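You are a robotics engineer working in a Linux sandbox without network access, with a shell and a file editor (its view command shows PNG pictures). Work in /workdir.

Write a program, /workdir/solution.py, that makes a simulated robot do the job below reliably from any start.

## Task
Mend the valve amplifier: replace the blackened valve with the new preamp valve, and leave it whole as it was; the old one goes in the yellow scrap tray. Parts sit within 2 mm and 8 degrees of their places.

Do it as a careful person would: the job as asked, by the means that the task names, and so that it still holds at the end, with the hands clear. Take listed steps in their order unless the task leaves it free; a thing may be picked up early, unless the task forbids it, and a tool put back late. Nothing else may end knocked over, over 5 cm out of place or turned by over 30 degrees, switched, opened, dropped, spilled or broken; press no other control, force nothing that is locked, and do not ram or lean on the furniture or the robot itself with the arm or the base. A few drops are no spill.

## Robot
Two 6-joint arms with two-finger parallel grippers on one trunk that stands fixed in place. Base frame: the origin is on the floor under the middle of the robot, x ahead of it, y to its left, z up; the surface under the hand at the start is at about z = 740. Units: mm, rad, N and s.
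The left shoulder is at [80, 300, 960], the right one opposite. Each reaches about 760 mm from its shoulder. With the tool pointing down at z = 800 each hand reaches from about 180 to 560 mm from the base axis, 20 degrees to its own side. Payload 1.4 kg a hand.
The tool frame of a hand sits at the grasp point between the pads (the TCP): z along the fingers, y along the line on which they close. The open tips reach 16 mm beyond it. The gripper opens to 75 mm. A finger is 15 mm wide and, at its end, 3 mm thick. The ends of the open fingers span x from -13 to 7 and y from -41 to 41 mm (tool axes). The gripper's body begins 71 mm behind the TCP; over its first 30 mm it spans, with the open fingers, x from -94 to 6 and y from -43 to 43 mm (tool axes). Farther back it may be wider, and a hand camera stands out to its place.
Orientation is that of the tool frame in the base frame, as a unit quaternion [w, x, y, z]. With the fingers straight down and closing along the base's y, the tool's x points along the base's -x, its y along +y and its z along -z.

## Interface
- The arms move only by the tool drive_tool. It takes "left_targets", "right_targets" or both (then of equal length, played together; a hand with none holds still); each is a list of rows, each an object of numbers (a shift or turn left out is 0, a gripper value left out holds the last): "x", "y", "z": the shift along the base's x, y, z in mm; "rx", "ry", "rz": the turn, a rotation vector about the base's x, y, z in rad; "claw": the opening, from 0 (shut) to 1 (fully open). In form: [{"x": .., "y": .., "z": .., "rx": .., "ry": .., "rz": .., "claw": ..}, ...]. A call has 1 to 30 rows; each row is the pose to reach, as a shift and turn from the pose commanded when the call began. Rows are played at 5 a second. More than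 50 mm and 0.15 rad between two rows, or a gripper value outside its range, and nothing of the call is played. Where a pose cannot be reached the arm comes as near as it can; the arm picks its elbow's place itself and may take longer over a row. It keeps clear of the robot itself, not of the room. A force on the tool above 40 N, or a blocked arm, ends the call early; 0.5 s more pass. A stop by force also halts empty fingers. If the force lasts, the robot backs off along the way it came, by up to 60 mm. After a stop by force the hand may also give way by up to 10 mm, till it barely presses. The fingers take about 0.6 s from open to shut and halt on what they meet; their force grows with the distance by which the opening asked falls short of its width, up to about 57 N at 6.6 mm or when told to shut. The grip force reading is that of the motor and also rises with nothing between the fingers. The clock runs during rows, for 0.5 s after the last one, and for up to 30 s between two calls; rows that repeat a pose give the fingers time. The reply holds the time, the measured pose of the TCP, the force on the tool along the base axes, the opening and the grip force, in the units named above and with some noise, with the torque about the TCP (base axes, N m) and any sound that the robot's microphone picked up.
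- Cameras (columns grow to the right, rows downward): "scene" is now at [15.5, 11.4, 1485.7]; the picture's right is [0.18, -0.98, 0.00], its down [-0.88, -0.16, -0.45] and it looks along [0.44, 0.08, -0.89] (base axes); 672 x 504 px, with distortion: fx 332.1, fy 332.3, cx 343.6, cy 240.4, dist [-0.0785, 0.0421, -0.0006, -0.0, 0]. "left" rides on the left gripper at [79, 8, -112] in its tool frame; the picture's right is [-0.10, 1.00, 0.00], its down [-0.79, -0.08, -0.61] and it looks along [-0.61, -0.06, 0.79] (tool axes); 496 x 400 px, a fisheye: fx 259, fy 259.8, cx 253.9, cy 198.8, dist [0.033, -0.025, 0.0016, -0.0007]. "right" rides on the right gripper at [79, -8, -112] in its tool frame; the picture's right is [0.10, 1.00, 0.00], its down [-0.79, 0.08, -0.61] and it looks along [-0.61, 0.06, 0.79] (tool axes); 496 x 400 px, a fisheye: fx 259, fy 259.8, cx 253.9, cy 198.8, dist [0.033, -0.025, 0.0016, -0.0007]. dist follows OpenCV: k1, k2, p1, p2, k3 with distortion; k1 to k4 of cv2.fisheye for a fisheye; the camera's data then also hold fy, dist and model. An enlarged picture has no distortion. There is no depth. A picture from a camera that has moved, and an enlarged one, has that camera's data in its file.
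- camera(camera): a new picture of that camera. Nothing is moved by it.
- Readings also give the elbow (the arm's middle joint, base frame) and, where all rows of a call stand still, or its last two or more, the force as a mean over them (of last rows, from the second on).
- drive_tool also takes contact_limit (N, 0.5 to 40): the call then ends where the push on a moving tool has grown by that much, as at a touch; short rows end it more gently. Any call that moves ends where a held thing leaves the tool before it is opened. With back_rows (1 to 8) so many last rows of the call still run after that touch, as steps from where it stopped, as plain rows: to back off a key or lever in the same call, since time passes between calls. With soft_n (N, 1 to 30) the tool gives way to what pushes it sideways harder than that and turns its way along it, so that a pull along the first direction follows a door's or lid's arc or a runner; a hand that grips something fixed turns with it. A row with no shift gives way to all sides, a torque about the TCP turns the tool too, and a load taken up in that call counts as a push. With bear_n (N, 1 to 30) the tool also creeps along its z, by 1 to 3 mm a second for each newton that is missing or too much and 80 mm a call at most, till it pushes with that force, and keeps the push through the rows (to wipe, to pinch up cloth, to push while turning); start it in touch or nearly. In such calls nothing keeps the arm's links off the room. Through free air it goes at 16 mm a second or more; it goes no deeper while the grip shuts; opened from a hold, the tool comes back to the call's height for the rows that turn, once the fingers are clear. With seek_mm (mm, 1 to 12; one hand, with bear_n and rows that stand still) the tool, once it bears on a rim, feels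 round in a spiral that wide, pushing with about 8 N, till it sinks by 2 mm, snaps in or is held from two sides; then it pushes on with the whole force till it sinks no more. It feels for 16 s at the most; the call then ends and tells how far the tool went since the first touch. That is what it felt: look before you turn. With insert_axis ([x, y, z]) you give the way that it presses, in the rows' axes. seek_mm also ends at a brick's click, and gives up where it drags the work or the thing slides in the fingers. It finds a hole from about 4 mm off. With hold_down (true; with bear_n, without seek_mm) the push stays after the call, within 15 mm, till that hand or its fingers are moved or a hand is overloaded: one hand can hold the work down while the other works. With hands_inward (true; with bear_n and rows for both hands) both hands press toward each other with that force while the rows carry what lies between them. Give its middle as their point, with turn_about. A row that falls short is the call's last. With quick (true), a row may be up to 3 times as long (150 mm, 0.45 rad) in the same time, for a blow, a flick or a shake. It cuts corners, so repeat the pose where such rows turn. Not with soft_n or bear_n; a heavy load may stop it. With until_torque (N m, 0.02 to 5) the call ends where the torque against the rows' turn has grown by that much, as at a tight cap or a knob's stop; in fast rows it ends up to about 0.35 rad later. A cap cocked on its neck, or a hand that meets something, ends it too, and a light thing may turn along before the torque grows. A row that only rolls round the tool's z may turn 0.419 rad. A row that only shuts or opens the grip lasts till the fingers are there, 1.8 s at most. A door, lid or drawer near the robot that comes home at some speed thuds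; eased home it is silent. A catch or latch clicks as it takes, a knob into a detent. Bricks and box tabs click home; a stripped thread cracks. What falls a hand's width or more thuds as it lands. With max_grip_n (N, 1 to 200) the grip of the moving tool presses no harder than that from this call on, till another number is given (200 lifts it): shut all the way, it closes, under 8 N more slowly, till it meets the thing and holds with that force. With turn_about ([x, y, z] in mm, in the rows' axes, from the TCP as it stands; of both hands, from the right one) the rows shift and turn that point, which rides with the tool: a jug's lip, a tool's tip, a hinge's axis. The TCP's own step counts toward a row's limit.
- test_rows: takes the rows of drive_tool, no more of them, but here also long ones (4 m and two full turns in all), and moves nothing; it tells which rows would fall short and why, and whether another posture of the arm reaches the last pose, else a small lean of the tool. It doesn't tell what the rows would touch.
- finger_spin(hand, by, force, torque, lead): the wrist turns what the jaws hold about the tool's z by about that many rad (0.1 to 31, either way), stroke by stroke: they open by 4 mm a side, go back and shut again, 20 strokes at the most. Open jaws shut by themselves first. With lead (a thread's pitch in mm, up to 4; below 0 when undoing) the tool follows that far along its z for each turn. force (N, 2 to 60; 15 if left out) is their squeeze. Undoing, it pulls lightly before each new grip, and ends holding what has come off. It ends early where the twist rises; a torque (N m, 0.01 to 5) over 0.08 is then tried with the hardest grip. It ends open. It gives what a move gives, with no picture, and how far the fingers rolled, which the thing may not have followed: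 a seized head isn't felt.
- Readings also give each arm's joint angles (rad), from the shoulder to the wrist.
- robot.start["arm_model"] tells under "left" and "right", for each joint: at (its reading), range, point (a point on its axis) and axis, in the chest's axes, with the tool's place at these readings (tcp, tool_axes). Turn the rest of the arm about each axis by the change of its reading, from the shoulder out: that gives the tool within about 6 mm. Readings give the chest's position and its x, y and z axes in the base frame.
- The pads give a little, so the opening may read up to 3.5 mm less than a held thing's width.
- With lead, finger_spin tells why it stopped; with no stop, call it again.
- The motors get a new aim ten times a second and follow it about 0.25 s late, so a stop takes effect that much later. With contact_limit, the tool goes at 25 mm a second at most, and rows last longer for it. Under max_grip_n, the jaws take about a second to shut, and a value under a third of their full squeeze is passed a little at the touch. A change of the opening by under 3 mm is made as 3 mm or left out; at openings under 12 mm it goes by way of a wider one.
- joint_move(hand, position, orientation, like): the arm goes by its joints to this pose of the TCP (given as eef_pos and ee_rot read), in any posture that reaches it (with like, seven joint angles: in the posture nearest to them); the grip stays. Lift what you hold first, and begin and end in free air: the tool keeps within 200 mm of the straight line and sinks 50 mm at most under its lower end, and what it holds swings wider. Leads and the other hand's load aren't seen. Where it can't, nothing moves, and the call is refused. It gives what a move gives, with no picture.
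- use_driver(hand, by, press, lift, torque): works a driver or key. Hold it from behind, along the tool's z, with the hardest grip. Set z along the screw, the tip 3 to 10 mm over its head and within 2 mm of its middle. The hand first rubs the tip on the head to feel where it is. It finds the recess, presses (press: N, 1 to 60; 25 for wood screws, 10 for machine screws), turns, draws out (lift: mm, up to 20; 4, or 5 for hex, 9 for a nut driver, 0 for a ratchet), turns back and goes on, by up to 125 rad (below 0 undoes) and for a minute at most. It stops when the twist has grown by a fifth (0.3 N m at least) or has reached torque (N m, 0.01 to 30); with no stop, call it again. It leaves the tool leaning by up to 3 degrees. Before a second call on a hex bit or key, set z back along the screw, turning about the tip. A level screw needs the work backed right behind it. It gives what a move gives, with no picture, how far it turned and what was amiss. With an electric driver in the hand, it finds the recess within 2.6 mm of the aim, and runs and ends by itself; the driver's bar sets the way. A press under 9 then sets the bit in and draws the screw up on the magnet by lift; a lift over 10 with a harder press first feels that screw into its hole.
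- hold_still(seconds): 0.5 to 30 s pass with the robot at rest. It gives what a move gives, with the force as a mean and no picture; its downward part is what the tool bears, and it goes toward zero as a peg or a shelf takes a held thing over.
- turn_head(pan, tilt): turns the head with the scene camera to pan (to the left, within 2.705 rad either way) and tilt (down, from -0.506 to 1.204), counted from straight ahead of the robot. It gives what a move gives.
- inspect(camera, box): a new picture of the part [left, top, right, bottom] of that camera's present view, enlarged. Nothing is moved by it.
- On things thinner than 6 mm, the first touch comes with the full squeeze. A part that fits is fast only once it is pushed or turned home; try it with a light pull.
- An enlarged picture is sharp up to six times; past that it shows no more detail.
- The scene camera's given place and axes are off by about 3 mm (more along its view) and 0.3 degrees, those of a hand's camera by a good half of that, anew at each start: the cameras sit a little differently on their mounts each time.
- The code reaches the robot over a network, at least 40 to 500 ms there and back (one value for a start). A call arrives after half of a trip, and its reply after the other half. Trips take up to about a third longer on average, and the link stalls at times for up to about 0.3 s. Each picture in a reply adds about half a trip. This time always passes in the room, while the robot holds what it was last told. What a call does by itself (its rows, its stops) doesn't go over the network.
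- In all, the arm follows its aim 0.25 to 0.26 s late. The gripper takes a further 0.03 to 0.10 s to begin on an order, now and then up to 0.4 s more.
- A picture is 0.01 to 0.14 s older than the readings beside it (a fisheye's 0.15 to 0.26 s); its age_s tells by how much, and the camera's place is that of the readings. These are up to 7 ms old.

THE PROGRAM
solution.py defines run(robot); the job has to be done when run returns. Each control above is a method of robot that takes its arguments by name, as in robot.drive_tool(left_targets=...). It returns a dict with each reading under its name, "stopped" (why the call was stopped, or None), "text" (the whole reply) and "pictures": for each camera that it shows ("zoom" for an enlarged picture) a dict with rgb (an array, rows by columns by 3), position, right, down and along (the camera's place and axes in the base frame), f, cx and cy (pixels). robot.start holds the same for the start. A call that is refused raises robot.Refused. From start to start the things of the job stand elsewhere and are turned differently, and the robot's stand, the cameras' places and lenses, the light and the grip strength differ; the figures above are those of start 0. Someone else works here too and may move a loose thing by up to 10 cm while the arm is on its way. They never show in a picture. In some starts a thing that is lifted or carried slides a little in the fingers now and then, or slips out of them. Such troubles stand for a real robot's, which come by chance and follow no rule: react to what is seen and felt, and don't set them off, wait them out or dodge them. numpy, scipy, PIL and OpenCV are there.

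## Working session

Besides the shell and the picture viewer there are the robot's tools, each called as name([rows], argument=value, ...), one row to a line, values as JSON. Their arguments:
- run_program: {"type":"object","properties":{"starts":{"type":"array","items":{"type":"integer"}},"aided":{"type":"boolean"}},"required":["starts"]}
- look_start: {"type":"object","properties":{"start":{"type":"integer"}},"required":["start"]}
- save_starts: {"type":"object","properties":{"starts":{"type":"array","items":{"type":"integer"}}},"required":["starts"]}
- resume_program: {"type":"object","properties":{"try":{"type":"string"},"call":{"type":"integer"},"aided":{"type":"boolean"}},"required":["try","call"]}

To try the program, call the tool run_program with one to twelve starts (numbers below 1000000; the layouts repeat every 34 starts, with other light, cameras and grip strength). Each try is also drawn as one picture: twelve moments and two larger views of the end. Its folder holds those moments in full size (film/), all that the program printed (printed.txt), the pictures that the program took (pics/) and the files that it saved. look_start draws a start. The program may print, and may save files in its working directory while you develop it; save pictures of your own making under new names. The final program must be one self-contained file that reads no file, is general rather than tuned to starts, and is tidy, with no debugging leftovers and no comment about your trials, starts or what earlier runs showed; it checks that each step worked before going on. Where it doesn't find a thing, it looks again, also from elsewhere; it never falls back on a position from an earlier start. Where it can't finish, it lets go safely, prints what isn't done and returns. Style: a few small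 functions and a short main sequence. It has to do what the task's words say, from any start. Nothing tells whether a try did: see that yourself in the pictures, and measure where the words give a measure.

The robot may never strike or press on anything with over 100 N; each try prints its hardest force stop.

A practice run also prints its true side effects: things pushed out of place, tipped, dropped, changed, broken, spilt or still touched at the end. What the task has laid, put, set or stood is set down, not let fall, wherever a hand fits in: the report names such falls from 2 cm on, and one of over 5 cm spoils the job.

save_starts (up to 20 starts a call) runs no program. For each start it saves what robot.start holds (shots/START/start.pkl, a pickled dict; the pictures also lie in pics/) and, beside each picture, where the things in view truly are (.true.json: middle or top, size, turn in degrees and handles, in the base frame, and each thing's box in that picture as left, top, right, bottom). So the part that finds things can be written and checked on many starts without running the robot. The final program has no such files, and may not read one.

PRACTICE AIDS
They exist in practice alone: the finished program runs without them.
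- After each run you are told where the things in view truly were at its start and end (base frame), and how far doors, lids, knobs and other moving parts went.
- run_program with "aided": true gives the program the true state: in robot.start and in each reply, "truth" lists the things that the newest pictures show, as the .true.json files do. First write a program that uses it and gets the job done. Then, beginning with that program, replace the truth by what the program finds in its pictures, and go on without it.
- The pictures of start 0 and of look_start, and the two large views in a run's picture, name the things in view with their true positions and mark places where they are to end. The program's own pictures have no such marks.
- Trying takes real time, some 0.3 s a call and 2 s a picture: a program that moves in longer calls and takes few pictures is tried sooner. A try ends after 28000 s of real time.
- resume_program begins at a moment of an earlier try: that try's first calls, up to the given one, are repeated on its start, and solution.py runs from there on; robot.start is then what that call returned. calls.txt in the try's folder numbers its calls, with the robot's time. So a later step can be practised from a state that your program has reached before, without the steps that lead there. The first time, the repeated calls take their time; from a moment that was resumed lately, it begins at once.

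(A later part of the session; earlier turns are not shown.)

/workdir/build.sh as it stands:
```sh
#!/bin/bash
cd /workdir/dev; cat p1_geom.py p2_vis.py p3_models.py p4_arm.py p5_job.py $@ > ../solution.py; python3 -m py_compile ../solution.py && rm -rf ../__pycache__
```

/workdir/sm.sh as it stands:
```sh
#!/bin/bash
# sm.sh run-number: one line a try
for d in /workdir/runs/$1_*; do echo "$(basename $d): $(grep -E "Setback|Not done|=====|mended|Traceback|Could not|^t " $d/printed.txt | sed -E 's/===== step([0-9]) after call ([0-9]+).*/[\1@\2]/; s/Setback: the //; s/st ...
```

```bash
cd /workdir && ./sm.sh 053; for d in runs/053_*; do echo "$d: $(awk '/STAGED/{p=1} p' $d/printed.txt | grep -E "STAGED|truth.*shield|look_for" | sed -E 's/.*shield (\[[^]]*\] [-0-9]+ [0-9]+).*/\1/; s/.*look_for.*share ([0-9.]+).*/(\1)/' | head -n 9 | tr '\n' ' ')"; done
```

```text
053_start272: [0@0] [1@53] [2@175] The amplifier is mended. t None cpu 43 
053_start273: [0@0] [1@51] [2@165] The amplifier is mended. t None cpu 42 
053_start274: [0@0] [1@51] [2@166] The amplifier is mended. t None cpu 41 
053_start275: [0@0] [1@53] [2@171] The amplifier is mended. t None cpu 41 
053_start276: [0@0] [1@45] [2@157] The amplifier is mended. t None cpu 40 
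053_start277: [0@0] [1@49] [2@167] The amplifier is mended. t None cpu 44 
053_start278: [0@0] [1@53] [2@166] shield can slipped out of the left hand. The amplifier is mended. t None cpu 65 
053_start279: [0@0] [1@50] [2@164] The amplifier is mended. t None cpu 40 
runs/053_start272: STAGED heading 90.30839056439008 [301, 241, 760] 270 90 (0.60) [294, 313, 760] 250 90 (0.71) [285, 334, 773] -66 0 (0.89) [286, 335, 920] -66 0 [428, 112, 919] 8 4 
runs/053_start273: STAGED heading -77.44019757827641 [286, 434, 760] 103 90 (0.74) [284, 369, 760] 263 90 (0.74) [286, 377, 773] -53 0 (0.78) [288, 377, 924] -53 0 [376, 161, 923] 21 3 
runs/053_start274: STAGED heading -172.0064393209779 [286, 287, 760] 8 90 (0.80) [294, 318, 760] 250 90 (0.79) [295, 318, 773] -67 0 (0.75) [294, 318, 922] -67 0 [479, 102, 921] 7 1 
runs/053_start275: STAGED heading -120.4233041956273 [289, 261, 760] 59 90 (0.75) [287, 326, 760] 250 90 (0.74) [294, 326, 773] -66 0 (0.84) [295, 326, 904] -66 0 [368, 111, 903] 5 3 
runs/053_start276: STAGED heading -27.957270474029812 [292, 417, 760] 152 90 (0.89) [293, 366, 760] 261 90 (0.79) [292, 370, 773] -54 0 (0.75) [291, 370, 916] -54 0 [476, 153, 919] 14 0 
runs/053_start277: STAGED heading -145.97036074076382 [297, 432, 760] 34 90 (0.84) [292, 378, 760] 261 90 (0.75) [294, 370, 773] -55 0 (0.73) [294, 370, 919] -55 0 [428, 136, 926] 19 4 
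runs/053_start278: STAGED heading 179.4404823439041 [289, 306, 760] -1 90 (0.73) [398, 305, 760] -1 90 (0.03) (0.75) (0.03) [290, 266, 760] 56 90 (0.71) 
runs/053_start279: STAGED heading -8.692167315751503 [331, 427, 760] 171 90 (0.77) [290, 371, 760] 262 90 (0.81) [286, 366, 773] -53 0 (0.78) [287, 367, 919] -53 0 [428, 145, 920] 20 1 
```

```bash
cd /workdir && ./build.sh && diff final_049.py solution.py; md5sum solution.py; cp solution.py final_054.py; cp -r dev dev_054
```

```text
342c342
< LYING_CAN = [cylinder(0, 0, 21.15, (-0.7, 63.7), "steel"), cylinder(0, 0, 19.1, (63.7, 65.6), "steel"),
---
> LYING_CAN = [cylinder(0, 0, 21.15, (-0.7, 64.3), "steel"), cylinder(0, 0, 19.1, (65.5, 65.6), "tin"),
aeb8a2c0ff0960498573fc23fb26ed63  solution.py
```

run_program(starts=[1040,1041,1042,1043,1044,1045,1046,1047,1048,1049,1050,1051])

```text
start 1040: the program ran to its end; ended at 421 s after 287 calls; force stops 0; side effects: none; picture: runs/054_start1040/film.png
truly, at the start (base frame, mm): valve cage middle [427.0, 130.0, 861.0], turned -90.0 degrees; preamp valve middle [477.0, 397.0, 784.0], turned -125.0 degrees; power valve middle [427.0, 130.0, 833.0], turned -90.0 degrees; rectifier valve middle [427.0, 60.0, 829.0], turned -90.0 degrees; shield can middle [427.0, 200.0, 835.0], turned -90.0 degrees; yellow scrap tray top [506.0, -139.0, 744.0], turned -99.0 degrees; valve stand middle [477.0, 397.0, 752.0], turned -125.0 degrees; valve amplifier middle [450.0, 130.0, 800.0], turned -90.0 degrees; yellow scrap tray middle [506.0, -139.0, 755.0], turned -99.0 degrees; leaflet middle [698.0, 173.0, 873.0], turned -93.0 degrees
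truly, at the end (base frame, mm): valve cage middle [427.0, 129.0, 861.0], turned -90.0 degrees; power valve middle [427.0, 130.0, 833.0], turned -90.0 degrees; rectifier valve middle [427.0, 60.0, 829.0], turned -90.0 degrees; shield can middle [427.0, 200.0, 835.0], turned -90.0 degrees; blackened valve middle [509.0, -136.0, 760.0], turned -81.0 degrees; yellow scrap tray top [506.0, -139.0, 744.0], turned -99.0 degrees; valve stand middle [476.0, 397.0, 752.0], turned -124.0 degrees; valve amplifier middle [450.0, 130.0, 800.0], turned -90.0 degrees; yellow scrap tray middle [506.0, -139.0, 755.0], turned -99.0 degrees
The amplifier is mended.

start 1041: the program ran to its end; ended at 491 s after 283 calls; force stops 0; side effects: none; picture: runs/054_start1041/film.png
truly, at the start (base frame, mm): valve cage middle [377.0, -20.0, 861.0], turned -90.0 degrees; preamp valve middle [424.0, 225.0, 784.0], turned -91.0 degrees; power valve middle [377.0, -20.0, 833.0], turned -90.0 degrees; rectifier valve middle [377.0, -90.0, 829.0], turned -90.0 degrees; shield can middle [377.0, 50.0, 835.0], turned -90.0 degrees; yellow scrap tray top [464.0, -275.0, 744.0], turned -57.0 degrees; valve stand middle [424.0, 225.0, 752.0], turned -91.0 degrees; yellow scrap tray middle [464.0, -275.0, 755.0], turned -57.0 degrees; valve amplifier middle [400.0, -20.0, 800.0], turned -90.0 degrees; leaflet middle [676.0, 75.0, 873.0], turned -81.0 degrees
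truly, at the end (base frame, mm): valve cage middle [377.0, -20.0, 861.0], turned -90.0 degrees; power valve middle [377.0, -20.0, 833.0], turned -90.0 degrees; rectifier valve middle [377.0, -90.0, 829.0], turned -90.0 degrees; shield can middle [377.0, 50.0, 835.0], turned -90.0 degrees; blackened valve middle [467.0, -270.0, 760.0], turned -79.0 degrees; yellow scrap tray top [464.0, -275.0, 744.0], turned -57.0 degrees; yellow scrap tray middle [464.0, -275.0, 755.0], turned -57.0 degrees; valve stand middle [425.0, 225.0, 752.0], turned -92.0 degrees
The amplifier is mended.

start 1042: the program ran to its end; ended at 466 s after 293 calls; force stops 0; side effects: none; picture: runs/054_start1042/film.png
truly, at the start (base frame, mm): valve cage middle [477.0, 130.0, 861.0], turned -90.0 degrees; preamp valve middle [530.0, 360.0, 784.0], turned -90.0 degrees; power valve middle [477.0, 130.0, 833.0], turned -90.0 degrees; rectifier valve middle [477.0, 60.0, 829.0], turned -90.0 degrees; shield can middle [477.0, 200.0, 835.0], turned -90.0 degrees; yellow scrap tray top [572.0, -163.0, 744.0], turned -108.0 degrees; valve stand middle [530.0, 360.0, 752.0], turned -90.0 degrees; valve amplifier middle [500.0, 130.0, 800.0], turned -90.0 degrees; yellow scrap tray middle [572.0, -163.0, 755.0], turned -108.0 degrees; leaflet middle [772.0, 158.0, 873.0], turned -85.0 degrees
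truly, at the end (base frame, mm): valve cage middle [476.0, 130.0, 861.0], turned -90.0 degrees; power valve middle [477.0, 130.0, 833.0], turned -90.0 degrees; rectifier valve middle [477.0, 60.0, 829.0], turned -90.0 degrees; shield can middle [476.0, 200.0, 835.0], turned -89.0 degrees; blackened valve middle [580.0, -152.0, 759.0], turned -74.0 degrees; yellow scrap tray top [572.0, -163.0, 744.0], turned -108.0 degrees; valve stand middle [530.0, 360.0, 752.0], turned -90.0 degrees; valve amplifier middle [499.0, 130.0, 800.0], turned -90.0 degrees
The amplifier is mended.

start 1043: the program ran to its end; ended at 413 s after 282 calls; force stops 0; side effects: none; picture: runs/054_start1043/film.png
truly, at the start (base frame, mm): valve cage middle [377.0, -20.0, 861.0], turned -90.0 degrees; preamp valve middle [426.0, 244.0, 784.0], turned -54.0 degrees; power valve middle [377.0, -20.0, 833.0], turned -90.0 degrees; rectifier valve middle [377.0, -90.0, 829.0], turned -90.0 degrees; shield can middle [377.0, 50.0, 835.0], turned -90.0 degrees; yellow scrap tray top [435.0, -293.0, 744.0], turned -97.0 degrees; yellow scrap tray middle [435.0, -293.0, 755.0], turned -97.0 degrees; valve stand middle [426.0, 244.0, 752.0], turned -54.0 degrees; valve amplifier middle [400.0, -20.0, 800.0], turned -90.0 degrees; leaflet middle [644.0, 89.0, 873.0], turned -79.0 degrees
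truly, at the end (base frame, mm): valve cage middle [377.0, -20.0, 861.0], turned -90.0 degrees; power valve middle [377.0, -20.0, 833.0], turned -90.0 degrees; rectifier valve middle [377.0, -90.0, 829.0], turned -90.0 degrees; shield can middle [377.0, 50.0, 835.0], turned -90.0 degrees; blackened valve middle [436.0, -287.0, 759.0], turned -81.0 degrees; yellow scrap tray top [435.0, -293.0, 744.0], turned -97.0 degrees; yellow scrap tray middle [435.0, -293.0, 755.0], turned -97.0 degrees; valve stand middle [427.0, 243.0, 752.0], turned -54.0 degrees
The amplifier is mended.

start 1044: the program ran to its end; ended at 510 s after 289 calls; force stops 0; side effects: none; picture: runs/054_start1044/film.png
truly, at the start (base frame, mm): valve cage middle [427.0, -20.0, 861.0], turned -90.0 degrees; preamp valve middle [478.0, 233.0, 784.0], turned -85.0 degrees; power valve middle [427.0, -20.0, 833.0], turned -90.0 degrees; rectifier valve middle [427.0, -90.0, 829.0], turned -90.0 degrees; shield can middle [427.0, 50.0, 835.0], turned -90.0 degrees; yellow scrap tray top [489.0, -285.0, 744.0], turned -90.0 degrees; yellow scrap tray middle [489.0, -285.0, 755.0], turned -90.0 degrees; valve stand middle [478.0, 233.0, 752.0], turned -85.0 degrees; valve amplifier middle [450.0, -20.0, 800.0], turned -90.0 degrees; leaflet middle [740.0, -10.0, 873.0], turned -109.0 degrees
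truly, at the end (base frame, mm): valve cage middle [427.0, -21.0, 861.0], turned -90.0 degrees; power valve middle [427.0, -20.0, 833.0], turned -90.0 degrees; rectifier valve middle [427.0, -90.0, 829.0], turned -90.0 degrees; shield can middle [427.0, 50.0, 835.0], turned -90.0 degrees; blackened valve middle [487.0, -281.0, 760.0], turned -79.0 degrees; yellow scrap tray top [489.0, -286.0, 744.0], turned -90.0 degrees; yellow scrap tray middle [489.0, -286.0, 755.0], turned -90.0 degrees; valve stand middle [479.0, 234.0, 752.0], turned -85.0 degrees
Setback: the cage is not to be seen where it was looked for.
The amplifier is mended.

start 1045: the program ran to its end; ended at 440 s after 289 calls; force stops 0; side effects: none; picture: runs/054_start1045/film.png
truly, at the start (base frame, mm): valve cage middle [477.0, 130.0, 861.0], turned -90.0 degrees; power valve middle [477.0, 130.0, 833.0], turned -90.0 degrees; rectifier valve middle [477.0, 60.0, 829.0], turned -90.0 degrees; shield can middle [477.0, 200.0, 835.0], turned -90.0 degrees; yellow scrap tray top [550.0, -142.0, 744.0], turned -90.0 degrees; valve stand middle [524.0, 391.0, 752.0], turned -85.0 degrees; valve amplifier middle [500.0, 130.0, 800.0], turned -90.0 degrees; yellow scrap tray middle [550.0, -142.0, 755.0], turned -90.0 degrees; leaflet middle [739.0, 105.0, 873.0], turned -84.0 degrees
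truly, at the end (base frame, mm): valve cage middle [477.0, 130.0, 861.0], turned -90.0 degrees; power valve middle [477.0, 130.0, 833.0], turned -90.0 degrees; rectifier valve middle [477.0, 60.0, 829.0], turned -90.0 degrees; shield can middle [477.0, 200.0, 835.0], turned -90.0 degrees; blackened valve middle [558.0, -141.0, 760.0], turned -80.0 degrees; yellow scrap tray top [550.0, -142.0, 744.0], turned -90.0 degrees; valve stand middle [523.0, 389.0, 752.0], turned -85.0 degrees; valve amplifier middle [500.0, 130.0, 800.0], turned -90.0 degrees
Setback: the shield can is not to be seen where it was looked for.
The amplifier is mended.

start 1046: the program ran to its end; ended at 785 s after 435 calls; force stops 0; side effects: none; picture: runs/054_start1046/film.png
truly, at the start (base frame, mm): valve cage middle [427.0, 130.0, 861.0], turned -90.0 degrees; preamp valve middle [480.0, 360.0, 784.0], turned -90.0 degrees; power valve middle [427.0, 130.0, 833.0], turned -90.0 degrees; rectifier valve middle [427.0, 60.0, 829.0], turned -90.0 degrees; shield can middle [427.0, 200.0, 835.0], turned -90.0 degrees; yellow scrap tray top [521.0, -131.0, 744.0], turned -124.0 degrees; valve stand middle [480.0, 360.0, 752.0], turned -90.0 degrees; valve amplifier middle [450.0, 130.0, 800.0], turned -90.0 degrees; yellow scrap tray middle [521.0, -131.0, 755.0], turned -124.0 degrees; leaflet middle [671.0, 233.0, 873.0], turned -90.0 degrees
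truly, at the end (base frame, mm): valve cage middle [427.0, 130.0, 861.0], turned -90.0 degrees; power valve middle [427.0, 130.0, 833.0], turned -90.0 degrees; rectifier valve middle [427.0, 60.0, 829.0], turned -90.0 degrees; shield can middle [427.0, 200.0, 835.0], turned 44.0 degrees; blackened valve middle [524.0, -128.0, 760.0], turned -85.0 degrees; yellow scrap tray top [521.0, -131.0, 744.0], turned -124.0 degrees; valve stand middle [480.0, 360.0, 752.0], turned -90.0 degrees; valve amplifier middle [450.0, 130.0, 800.0], turned -90.0 degrees
Setback: the shield can is not to be seen where it was looked for.
Setback: the shield can slipped out of the left hand.
Setback: the shield can slipped out of the left hand.
The amplifier is mended.

start 1047: the program ran to its end; ended at 474 s after 273 calls; force stops 0; side effects: none; picture: runs/054_start1047/film.png
truly, at the start (base frame, mm): valve cage middle [377.0, 30.0, 861.0], turned -90.0 degrees; preamp valve middle [430.0, 260.0, 784.0], turned -90.0 degrees; power valve middle [377.0, 30.0, 833.0], turned -90.0 degrees; rectifier valve middle [377.0, -40.0, 829.0], turned -90.0 degrees; shield can middle [377.0, 100.0, 835.0], turned -90.0 degrees; yellow scrap tray top [434.0, -253.0, 744.0], turned -111.0 degrees; valve stand middle [430.0, 260.0, 752.0], turned -90.0 degrees; yellow scrap tray middle [434.0, -253.0, 755.0], turned -111.0 degrees; valve amplifier middle [400.0, 30.0, 800.0], turned -90.0 degrees; leaflet middle [686.0, 69.0, 873.0], turned -103.0 degrees
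truly, at the end (base frame, mm): valve cage middle [378.0, 30.0, 861.0], turned -90.0 degrees; power valve middle [377.0, 30.0, 833.0], turned -90.0 degrees; rectifier valve middle [377.0, -40.0, 829.0], turned -90.0 degrees; shield can middle [377.0, 100.0, 835.0], turned -90.0 degrees; blackened valve middle [440.0, -251.0, 760.0], turned -79.0 degrees; yellow scrap tray top [434.0, -253.0, 744.0], turned -111.0 degrees; valve stand middle [430.0, 260.0, 752.0], turned -90.0 degrees; yellow scrap tray middle [434.0, -253.0, 755.0], turned -111.0 degrees
The amplifier is mended.

start 1048: the program ran to its end; ended at 478 s after 276 calls; force stops 0; side effects: none; picture: runs/054_start1048/film.png
truly, at the start (base frame, mm): valve cage middle [427.0, -20.0, 861.0], turned -90.0 degrees; preamp valve middle [479.0, 224.0, 784.0], turned -74.0 degrees; power valve middle [427.0, -20.0, 833.0], turned -90.0 degrees; rectifier valve middle [427.0, -90.0, 829.0], turned -90.0 degrees; shield can middle [427.0, 50.0, 835.0], turned -90.0 degrees; yellow scrap tray top [494.0, -274.0, 744.0], turned -122.0 degrees; yellow scrap tray middle [494.0, -274.0, 755.0], turned -122.0 degrees; valve stand middle [479.0, 224.0, 752.0], turned -74.0 degrees; valve amplifier middle [450.0, -20.0, 800.0], turned -90.0 degrees; leaflet middle [691.0, 88.0, 873.0], turned -89.0 degrees
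truly, at the end (base frame, mm): valve cage middle [427.0, -20.0, 861.0], turned -90.0 degrees; power valve middle [427.0, -20.0, 833.0], turned -90.0 degrees; rectifier valve middle [427.0, -90.0, 829.0], turned -90.0 degrees; shield can middle [427.0, 50.0, 835.0], turned -90.0 degrees; blackened valve middle [495.0, -271.0, 760.0], turned -80.0 degrees; yellow scrap tray top [494.0, -274.0, 744.0], turned -122.0 degrees; yellow scrap tray middle [494.0, -274.0, 755.0], turned -122.0 degrees; valve stand middle [479.0, 224.0, 752.0], turned -74.0 degrees
The amplifier is mended.

start 1049: the program ran to its end; ended at 510 s after 272 calls; force stops 0; side effects: none; picture: runs/054_start1049/film.png
truly, at the start (base frame, mm): valve cage middle [427.0, 130.0, 861.0], turned -90.0 degrees; preamp valve middle [481.0, 373.0, 784.0], turned -89.0 degrees; power valve middle [427.0, 130.0, 833.0], turned -90.0 degrees; rectifier valve middle [427.0, 60.0, 829.0], turned -90.0 degrees; shield can middle [427.0, 200.0, 835.0], turned -90.0 degrees; yellow scrap tray top [537.0, -156.0, 744.0], turned -86.0 degrees; valve stand middle [481.0, 373.0, 752.0], turned -89.0 degrees; valve amplifier middle [450.0, 130.0, 800.0], turned -90.0 degrees; yellow scrap tray middle [537.0, -156.0, 755.0], turned -86.0 degrees; leaflet middle [733.0, 35.0, 873.0], turned -96.0 degrees
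truly, at the end (base frame, mm): valve cage middle [427.0, 130.0, 861.0], turned -90.0 degrees; power valve middle [427.0, 130.0, 833.0], turned -90.0 degrees; rectifier valve middle [427.0, 60.0, 829.0], turned -90.0 degrees; shield can middle [427.0, 200.0, 835.0], turned -90.0 degrees; blackened valve middle [545.0, -141.0, 760.0], turned 75.0 degrees; yellow scrap tray top [537.0, -156.0, 744.0], turned -86.0 degrees; valve stand middle [482.0, 374.0, 752.0], turned -89.0 degrees; valve amplifier middle [450.0, 130.0, 800.0], turned -90.0 degrees
The amplifier is mended.

start 1050: the program ran to its end; ended at 436 s after 296 calls; force stops 0; side effects: none; picture: runs/054_start1050/film.png
truly, at the start (base frame, mm): valve cage middle [477.0, 80.0, 861.0], turned -90.0 degrees; preamp valve middle [525.0, 321.0, 784.0], turned -98.0 degrees; power valve middle [477.0, 80.0, 833.0], turned -90.0 degrees; rectifier valve middle [477.0, 10.0, 829.0], turned -90.0 degrees; shield can middle [477.0, 150.0, 835.0], turned -90.0 degrees; yellow scrap tray top [535.0, -183.0, 744.0], turned -71.0 degrees; valve stand middle [525.0, 321.0, 752.0], turned -98.0 degrees; yellow scrap tray middle [535.0, -183.0, 755.0], turned -71.0 degrees; valve amplifier middle [500.0, 80.0, 800.0], turned -90.0 degrees
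truly, at the end (base frame, mm): valve cage middle [477.0, 80.0, 861.0], turned -90.0 degrees; power valve middle [477.0, 80.0, 833.0], turned -90.0 degrees; rectifier valve middle [477.0, 10.0, 829.0], turned -90.0 degrees; shield can middle [477.0, 150.0, 835.0], turned -90.0 degrees; blackened valve middle [539.0, -180.0, 760.0], turned -80.0 degrees; yellow scrap tray top [535.0, -183.0, 744.0], turned -71.0 degrees; valve stand middle [524.0, 320.0, 752.0], turned -98.0 degrees; yellow scrap tray middle [535.0, -183.0, 755.0], turned -71.0 degrees
Setback: the shield can is not to be seen where it was looked for.
The amplifier is mended.

start 1051: the program ran to its end; ended at 486 s after 285 calls; force stops 0; side effects: none; picture: runs/054_start1051/film.png
truly, at the start (base frame, mm): valve cage middle [427.0, 80.0, 861.0], turned -90.0 degrees; preamp valve middle [474.0, 338.0, 784.0], turned -84.0 degrees; power valve middle [427.0, 80.0, 833.0], turned -90.0 degrees; rectifier valve middle [427.0, 10.0, 829.0], turned -90.0 degrees; shield can middle [427.0, 150.0, 835.0], turned -90.0 degrees; yellow scrap tray top [522.0, -196.0, 744.0], turned -64.0 degrees; valve stand middle [474.0, 338.0, 752.0], turned -84.0 degrees; yellow scrap tray middle [522.0, -196.0, 755.0], turned -64.0 degrees; valve amplifier middle [450.0, 80.0, 800.0], turned -90.0 degrees; leaflet middle [671.0, 141.0, 873.0], turned -88.0 degrees
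truly, at the end (base frame, mm): valve cage middle [427.0, 79.0, 861.0], turned -90.0 degrees; power valve middle [427.0, 80.0, 833.0], turned -90.0 degrees; rectifier valve middle [427.0, 10.0, 829.0], turned -90.0 degrees; shield can middle [427.0, 150.0, 835.0], turned -90.0 degrees; blackened valve middle [527.0, -188.0, 760.0], turned -78.0 degrees; yellow scrap tray top [522.0, -196.0, 744.0], turned -64.0 degrees; valve stand middle [474.0, 338.0, 752.0], turned -84.0 degrees; yellow scrap tray middle [522.0, -196.0, 755.0], turned -64.0 degrees; valve amplifier middle [450.0, 80.0, 800.0], turned -90.0 degrees
The amplifier is mended.
```

```bash
cd /workdir && python3 dev/check_valve.py 054; ls runs/054_start1046/pics | grep png | tr '\n' ' '; echo; ls runs/054_start1049/pics | grep png | tr '\n' ' '
```

```text
000_left.png 000_right.png 000_scene.png 007_scene.png 008_zoom.png 011_left.png 013_left.png 015_left.png 025_zoom.png 027_zoom.png 031_zoom.png 054_scene.png 055_zoom.png 056_zoom.png 059_scene.png 060_zoom.png 064_left.png 068_left.png 079_left.png 082_left.png 085_left.png 105_scene.png 106_zoom.png 107_zoom.png 109_scene.png 110_zoom.png 114_right.png 117_right.png 120_right.png 131_right.png 145_scene.png 146_zoom.png 147_zoom.png 149_scene.png 150_zoom.png 153_left.png 159_left.png 167_left.png 168_zoom.png 171_left.png 172_zoom.png 175_left.png 176_zoom.png 196_scene.png 197_zoom.png 199_scene.png 200_zoom.png 201_zoom.png 204_left.png 209_scene.png 210_zoom.png 211_zoom.png 212_zoom.png 213_zoom.png 214_zoom.png 218_left.png 221_left.png 232_scene.png 233_zoom.png 234_zoom.png 237_left.png 241_left.png 270_scene.png 271_zoom.png 272_zoom.png 273_zoom.png 274_zoom.png 277_left.png 283_left.png 320_scene.png 321_zoom.png 322_zoom.png 325_left.png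 329_left.png 364_scene.png 365_zoom.png 366_zoom.png 369_left.png 371_left.png 380_left.png 383_left.png 386_left.png 423_scene.png 424_zoom.png 426_scene.png 427_zoom.png 428_zoom.png 431_left.png 436_left.png 443_zoom.png 447_zoom.png 451_zoom.png 454_zoom.png 477_scene.png 478_zoom.png 479_zoom.png 
000_left.png 000_right.png 000_scene.png 007_scene.png 008_zoom.png 011_left.png 014_left.png 017_left.png 028_zoom.png 031_zoom.png 034_zoom.png 057_scene.png 058_zoom.png 059_zoom.png 062_scene.png 063_zoom.png 067_left.png 070_left.png 079_left.png 082_left.png 085_left.png 107_scene.png 108_zoom.png 109_zoom.png 111_scene.png 112_zoom.png 116_right.png 120_right.png 127_right.png 138_right.png 152_scene.png 153_zoom.png 154_zoom.png 156_scene.png 157_zoom.png 160_left.png 166_left.png 174_left.png 175_zoom.png 177_left.png 178_zoom.png 180_left.png 181_zoom.png 201_scene.png 202_zoom.png 204_scene.png 205_zoom.png 206_zoom.png 209_left.png 212_left.png 221_left.png 223_left.png 227_left.png 262_scene.png 263_zoom.png 265_scene.png 266_zoom.png 267_zoom.png 270_left.png 273_left.png 284_zoom.png 286_zoom.png 289_zoom.png 292_zoom.png 308_scene.png 309_zoom.png 310_zoom.png 
```

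View /workdir/dev/valves.png

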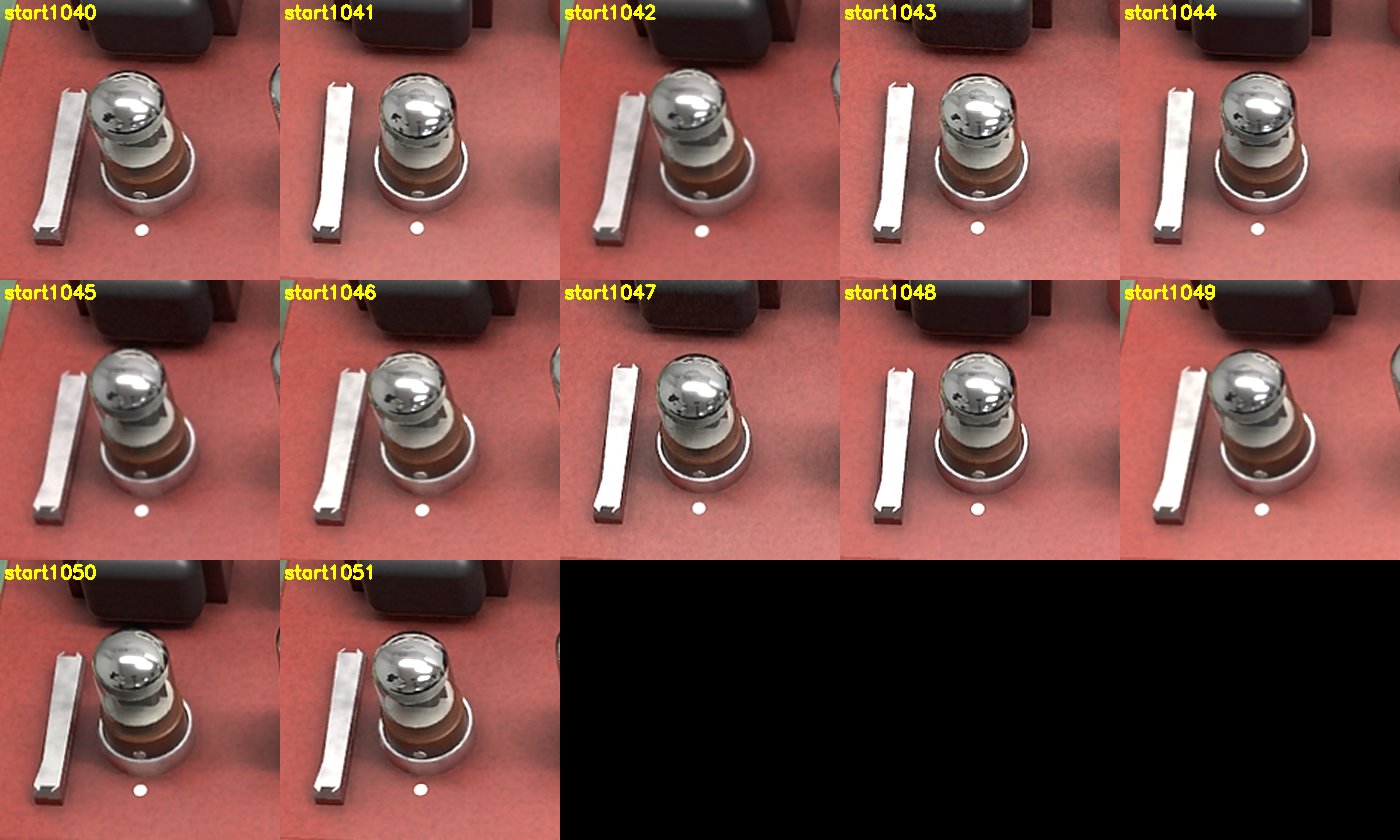

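View /workdir/runs/054_start1046/film.png

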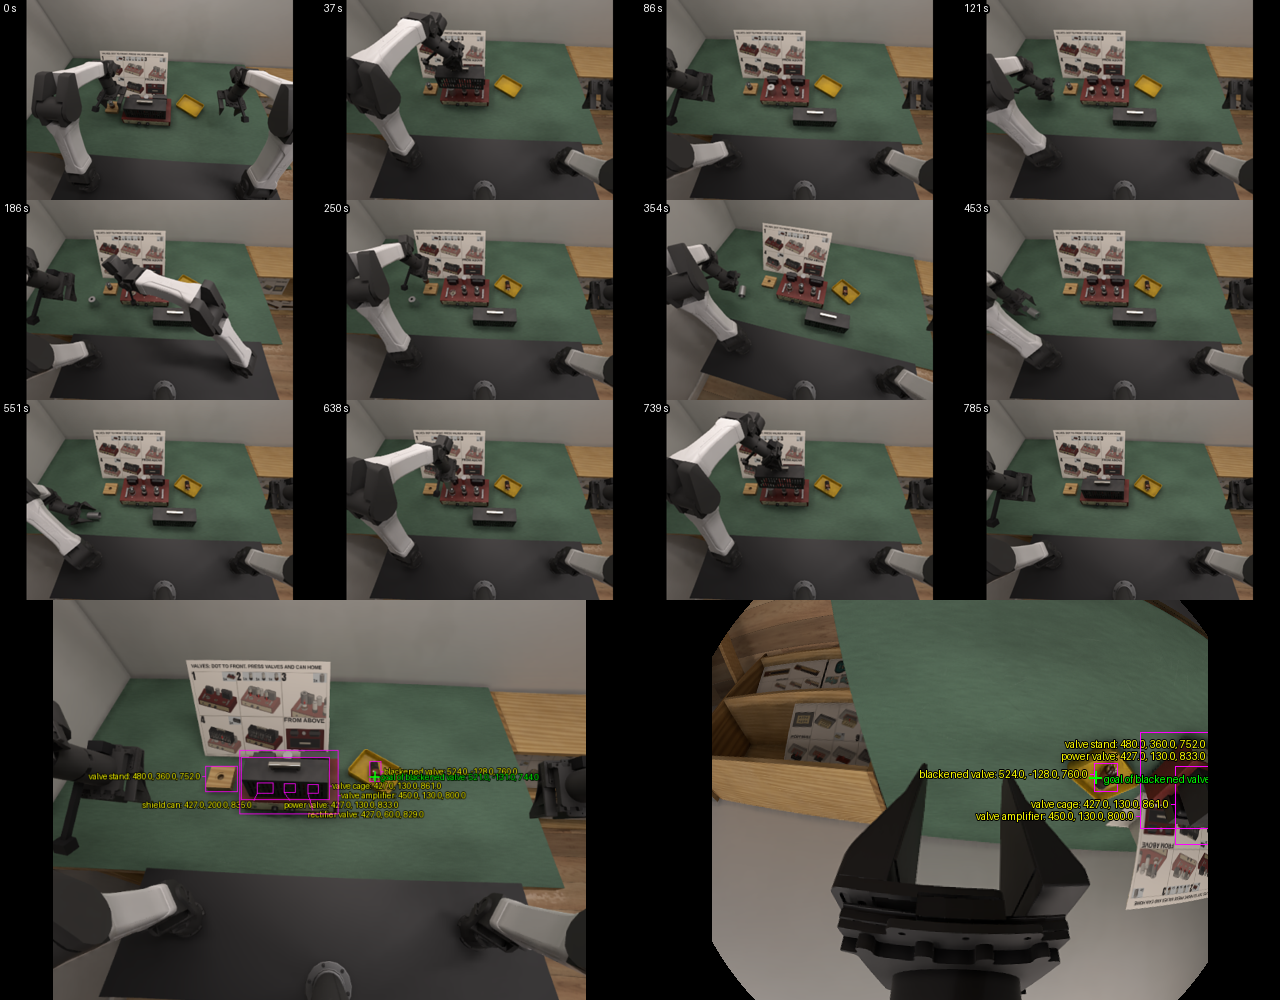

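```bash
cd /workdir && python3 - <<'E'
import cv2, numpy as np
names = [("1046", n) for n in "201_zoom 204_left 212_zoom 218_left 221_left 234_zoom 237_left 241_left 273_zoom 277_left 322_zoom 366_zoom 424_zoom".split()] + [("1049", n) for n in "138_right 154_zoom".split()] + [("1048", None)]
import glob
T = []
for r, n in names:
    if n is None:
        pics = sorted(glob.glob(f"runs/054_start{r}/pics/*.png")); k = max(i for i, p in enumerate(pics) if "right" in p[-10:]); n = pics[k + 3].split("/")[-1][:-4]
    t = cv2.resize(cv2.imread(f"runs/054_start{r}/pics/{n}.png"), (380, 295)); t = np.clip(t * 1.4, 0, 255).astype(np.uint8); cv2.putText(t, r + " " + n, (4, 18), 0, 0.6, (0, 255, 255), 2); T.append(t)
cv2.imwrite("dev/s32.png", np.vstack([np.hstack(T[i:i + 4]) for i in range(0, 16, 4)]))
E
```

```text
(no output)
```

View /workdir/dev/s32.png

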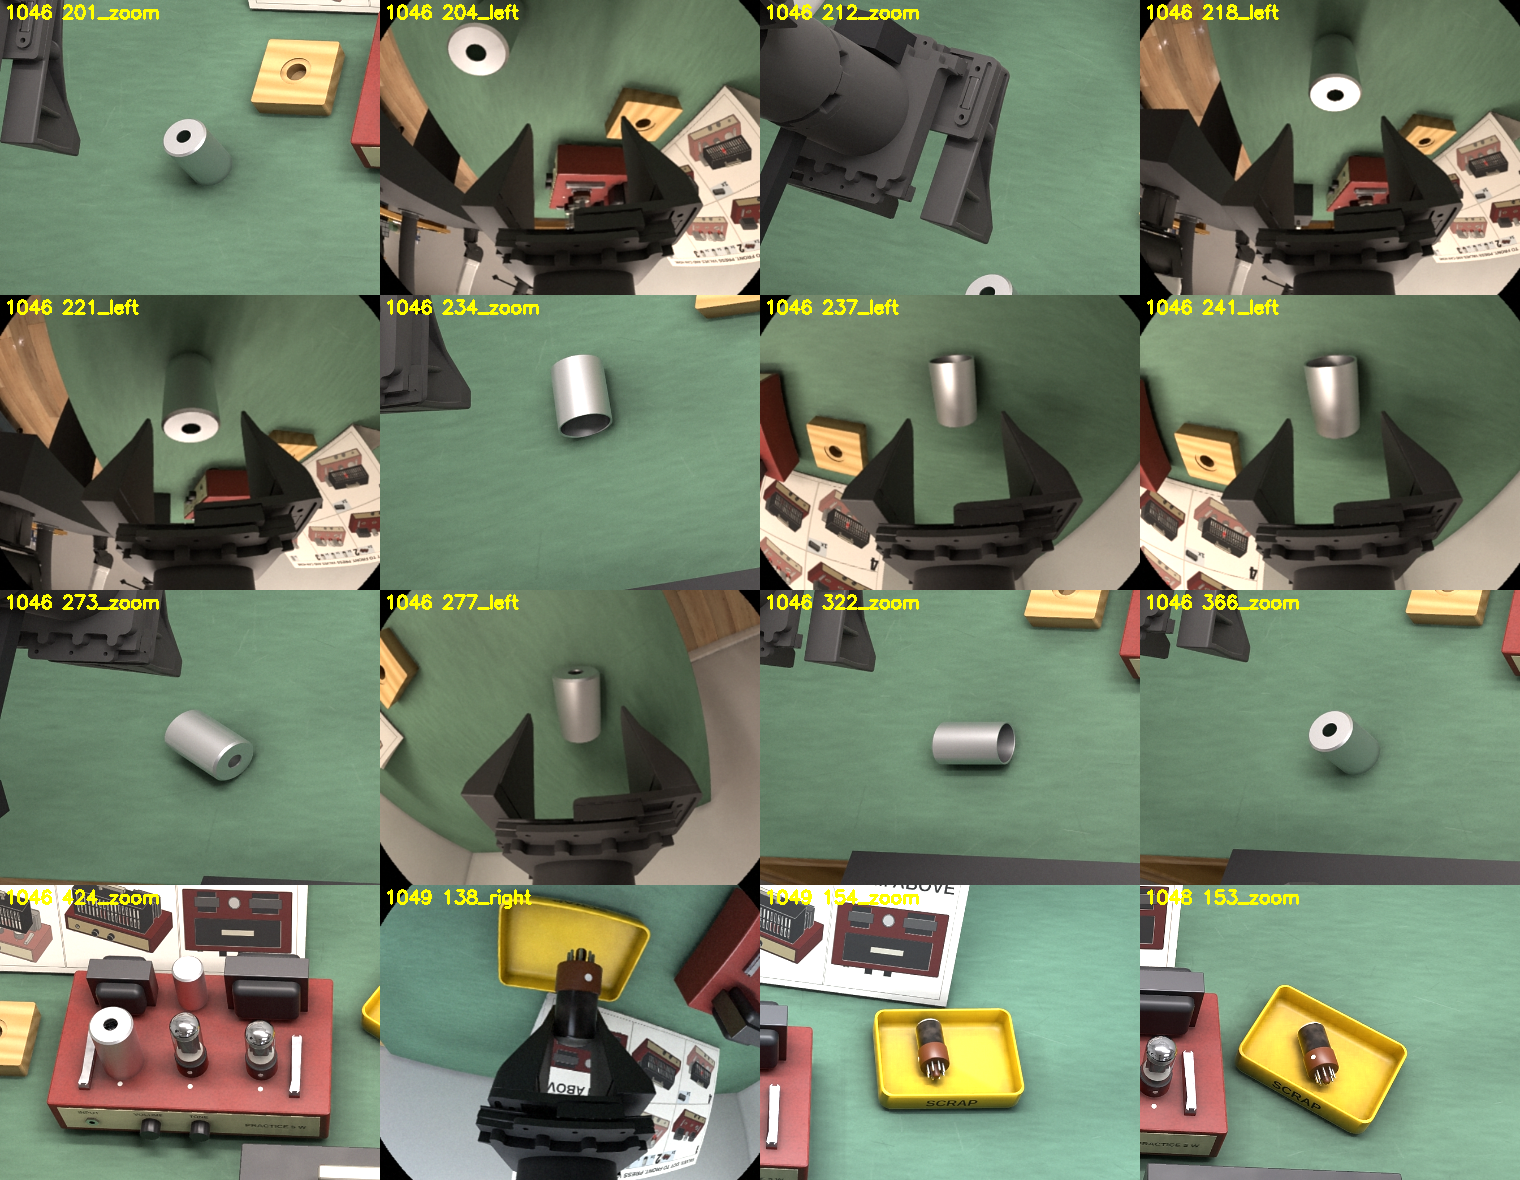

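```bash
cd /workdir && python3 - <<'E'
import cv2, numpy as np, glob, os
T = []
for r in ("1044", "1045", "1050"):
    pics = sorted(glob.glob(f"runs/054_start{r}/pics/*.png")); kind = [os.path.basename(p)[4:-4] for p in pics]
    k = next(i for i in range(4, len(pics) - 1) if kind[i - 1:i + 2] == ["zoom", "left", "scene"])
    before = max(i for i in range(k) if kind[i] == "scene")
    for i in (before, k, k + 1):
        t = cv2.resize(cv2.imread(pics[i]), (500, 380)); t = np.clip(t * 1.25, 0, 255).astype(np.uint8)
        cv2.putText(t, r + " " + os.path.basename(pics[i]), (4, 18), 0, 0.6, (0, 255, 255), 2); T.append(t)
cv2.imwrite("dev/s32.png", np.vstack([np.hstack(T[i:i + 3]) for i in range(0, 9, 3)]))
E
md5sum solution.py runs/054_start1051/solution.py; awk 'length>120' solution.py | wc -l; grep -n -i -E "truth|debug|pickle|open\(|imread" solution.py; tail -n 10 solution.py
```

```text
aeb8a2c0ff0960498573fc23fb26ed63  solution.py
aeb8a2c0ff0960498573fc23fb26ed63  runs/054_start1051/solution.py
0


def run(robot):
    bench = Bench(robot)
    for number, (_, part, deliver, is_done) in enumerate(JOB):
        if not complete(bench, part, deliver, is_done):
            stand_down(bench)
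            print("Not done: " + "; ".join(step[0] for step in JOB[number:]) + ".")
            return
    print("The amplifier is mended.")
```

View /workdir/dev/s32.png

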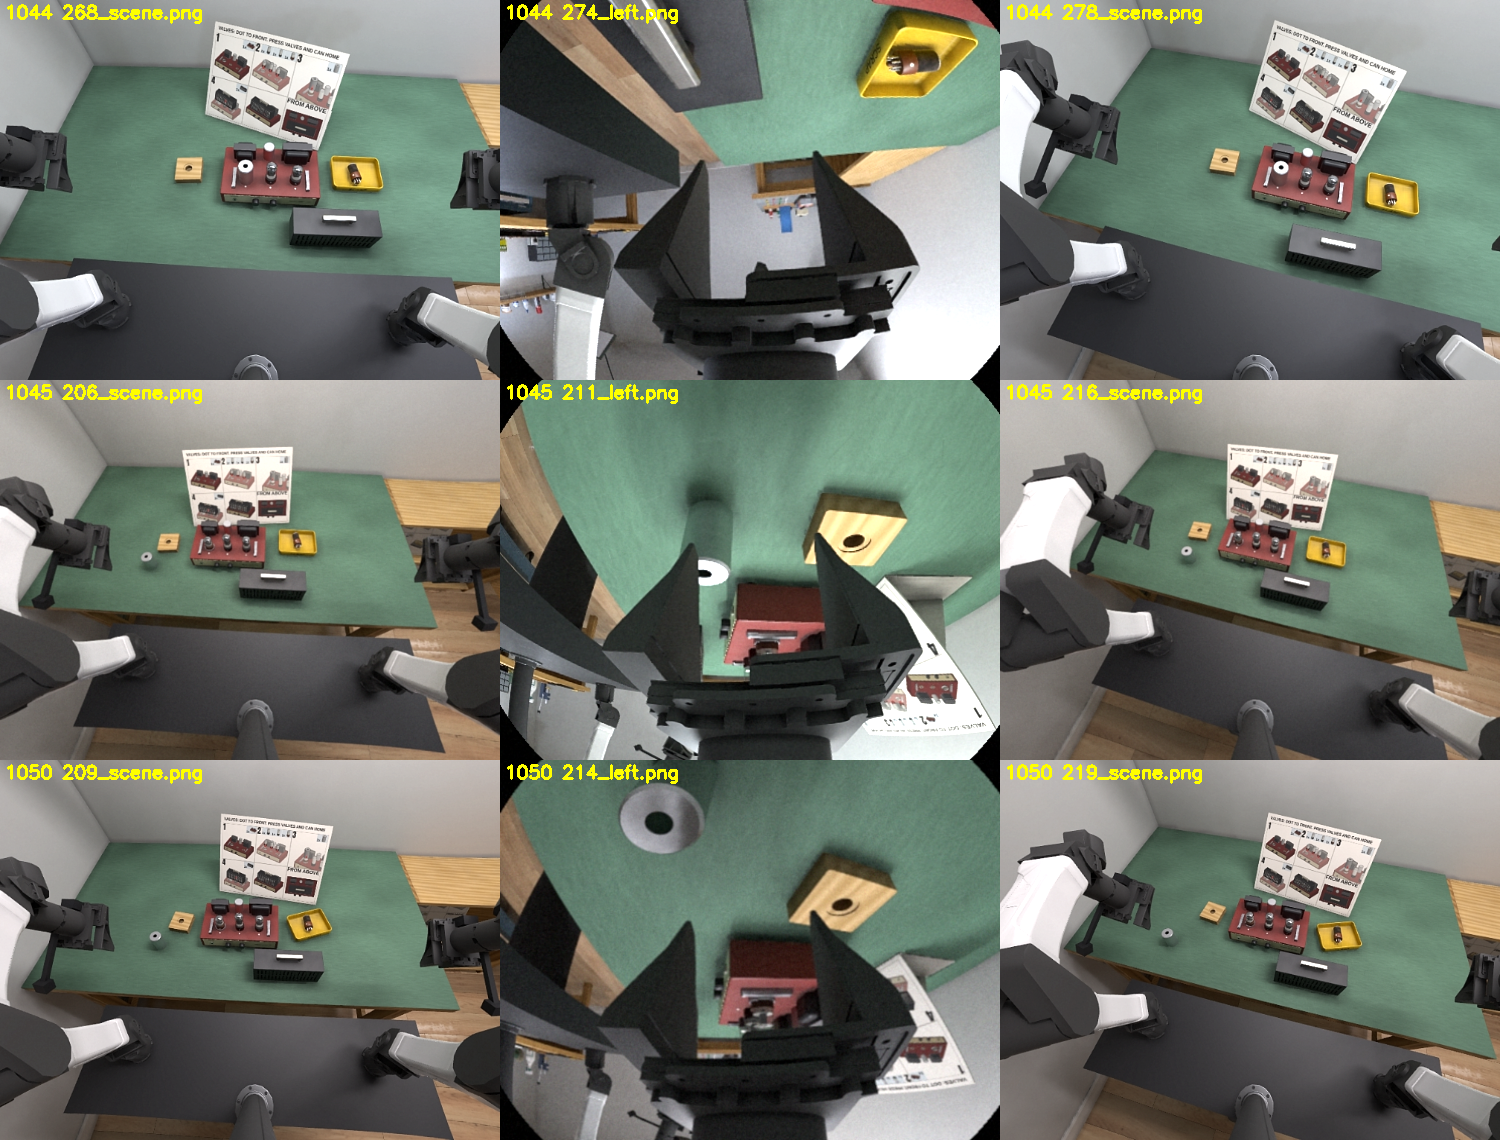

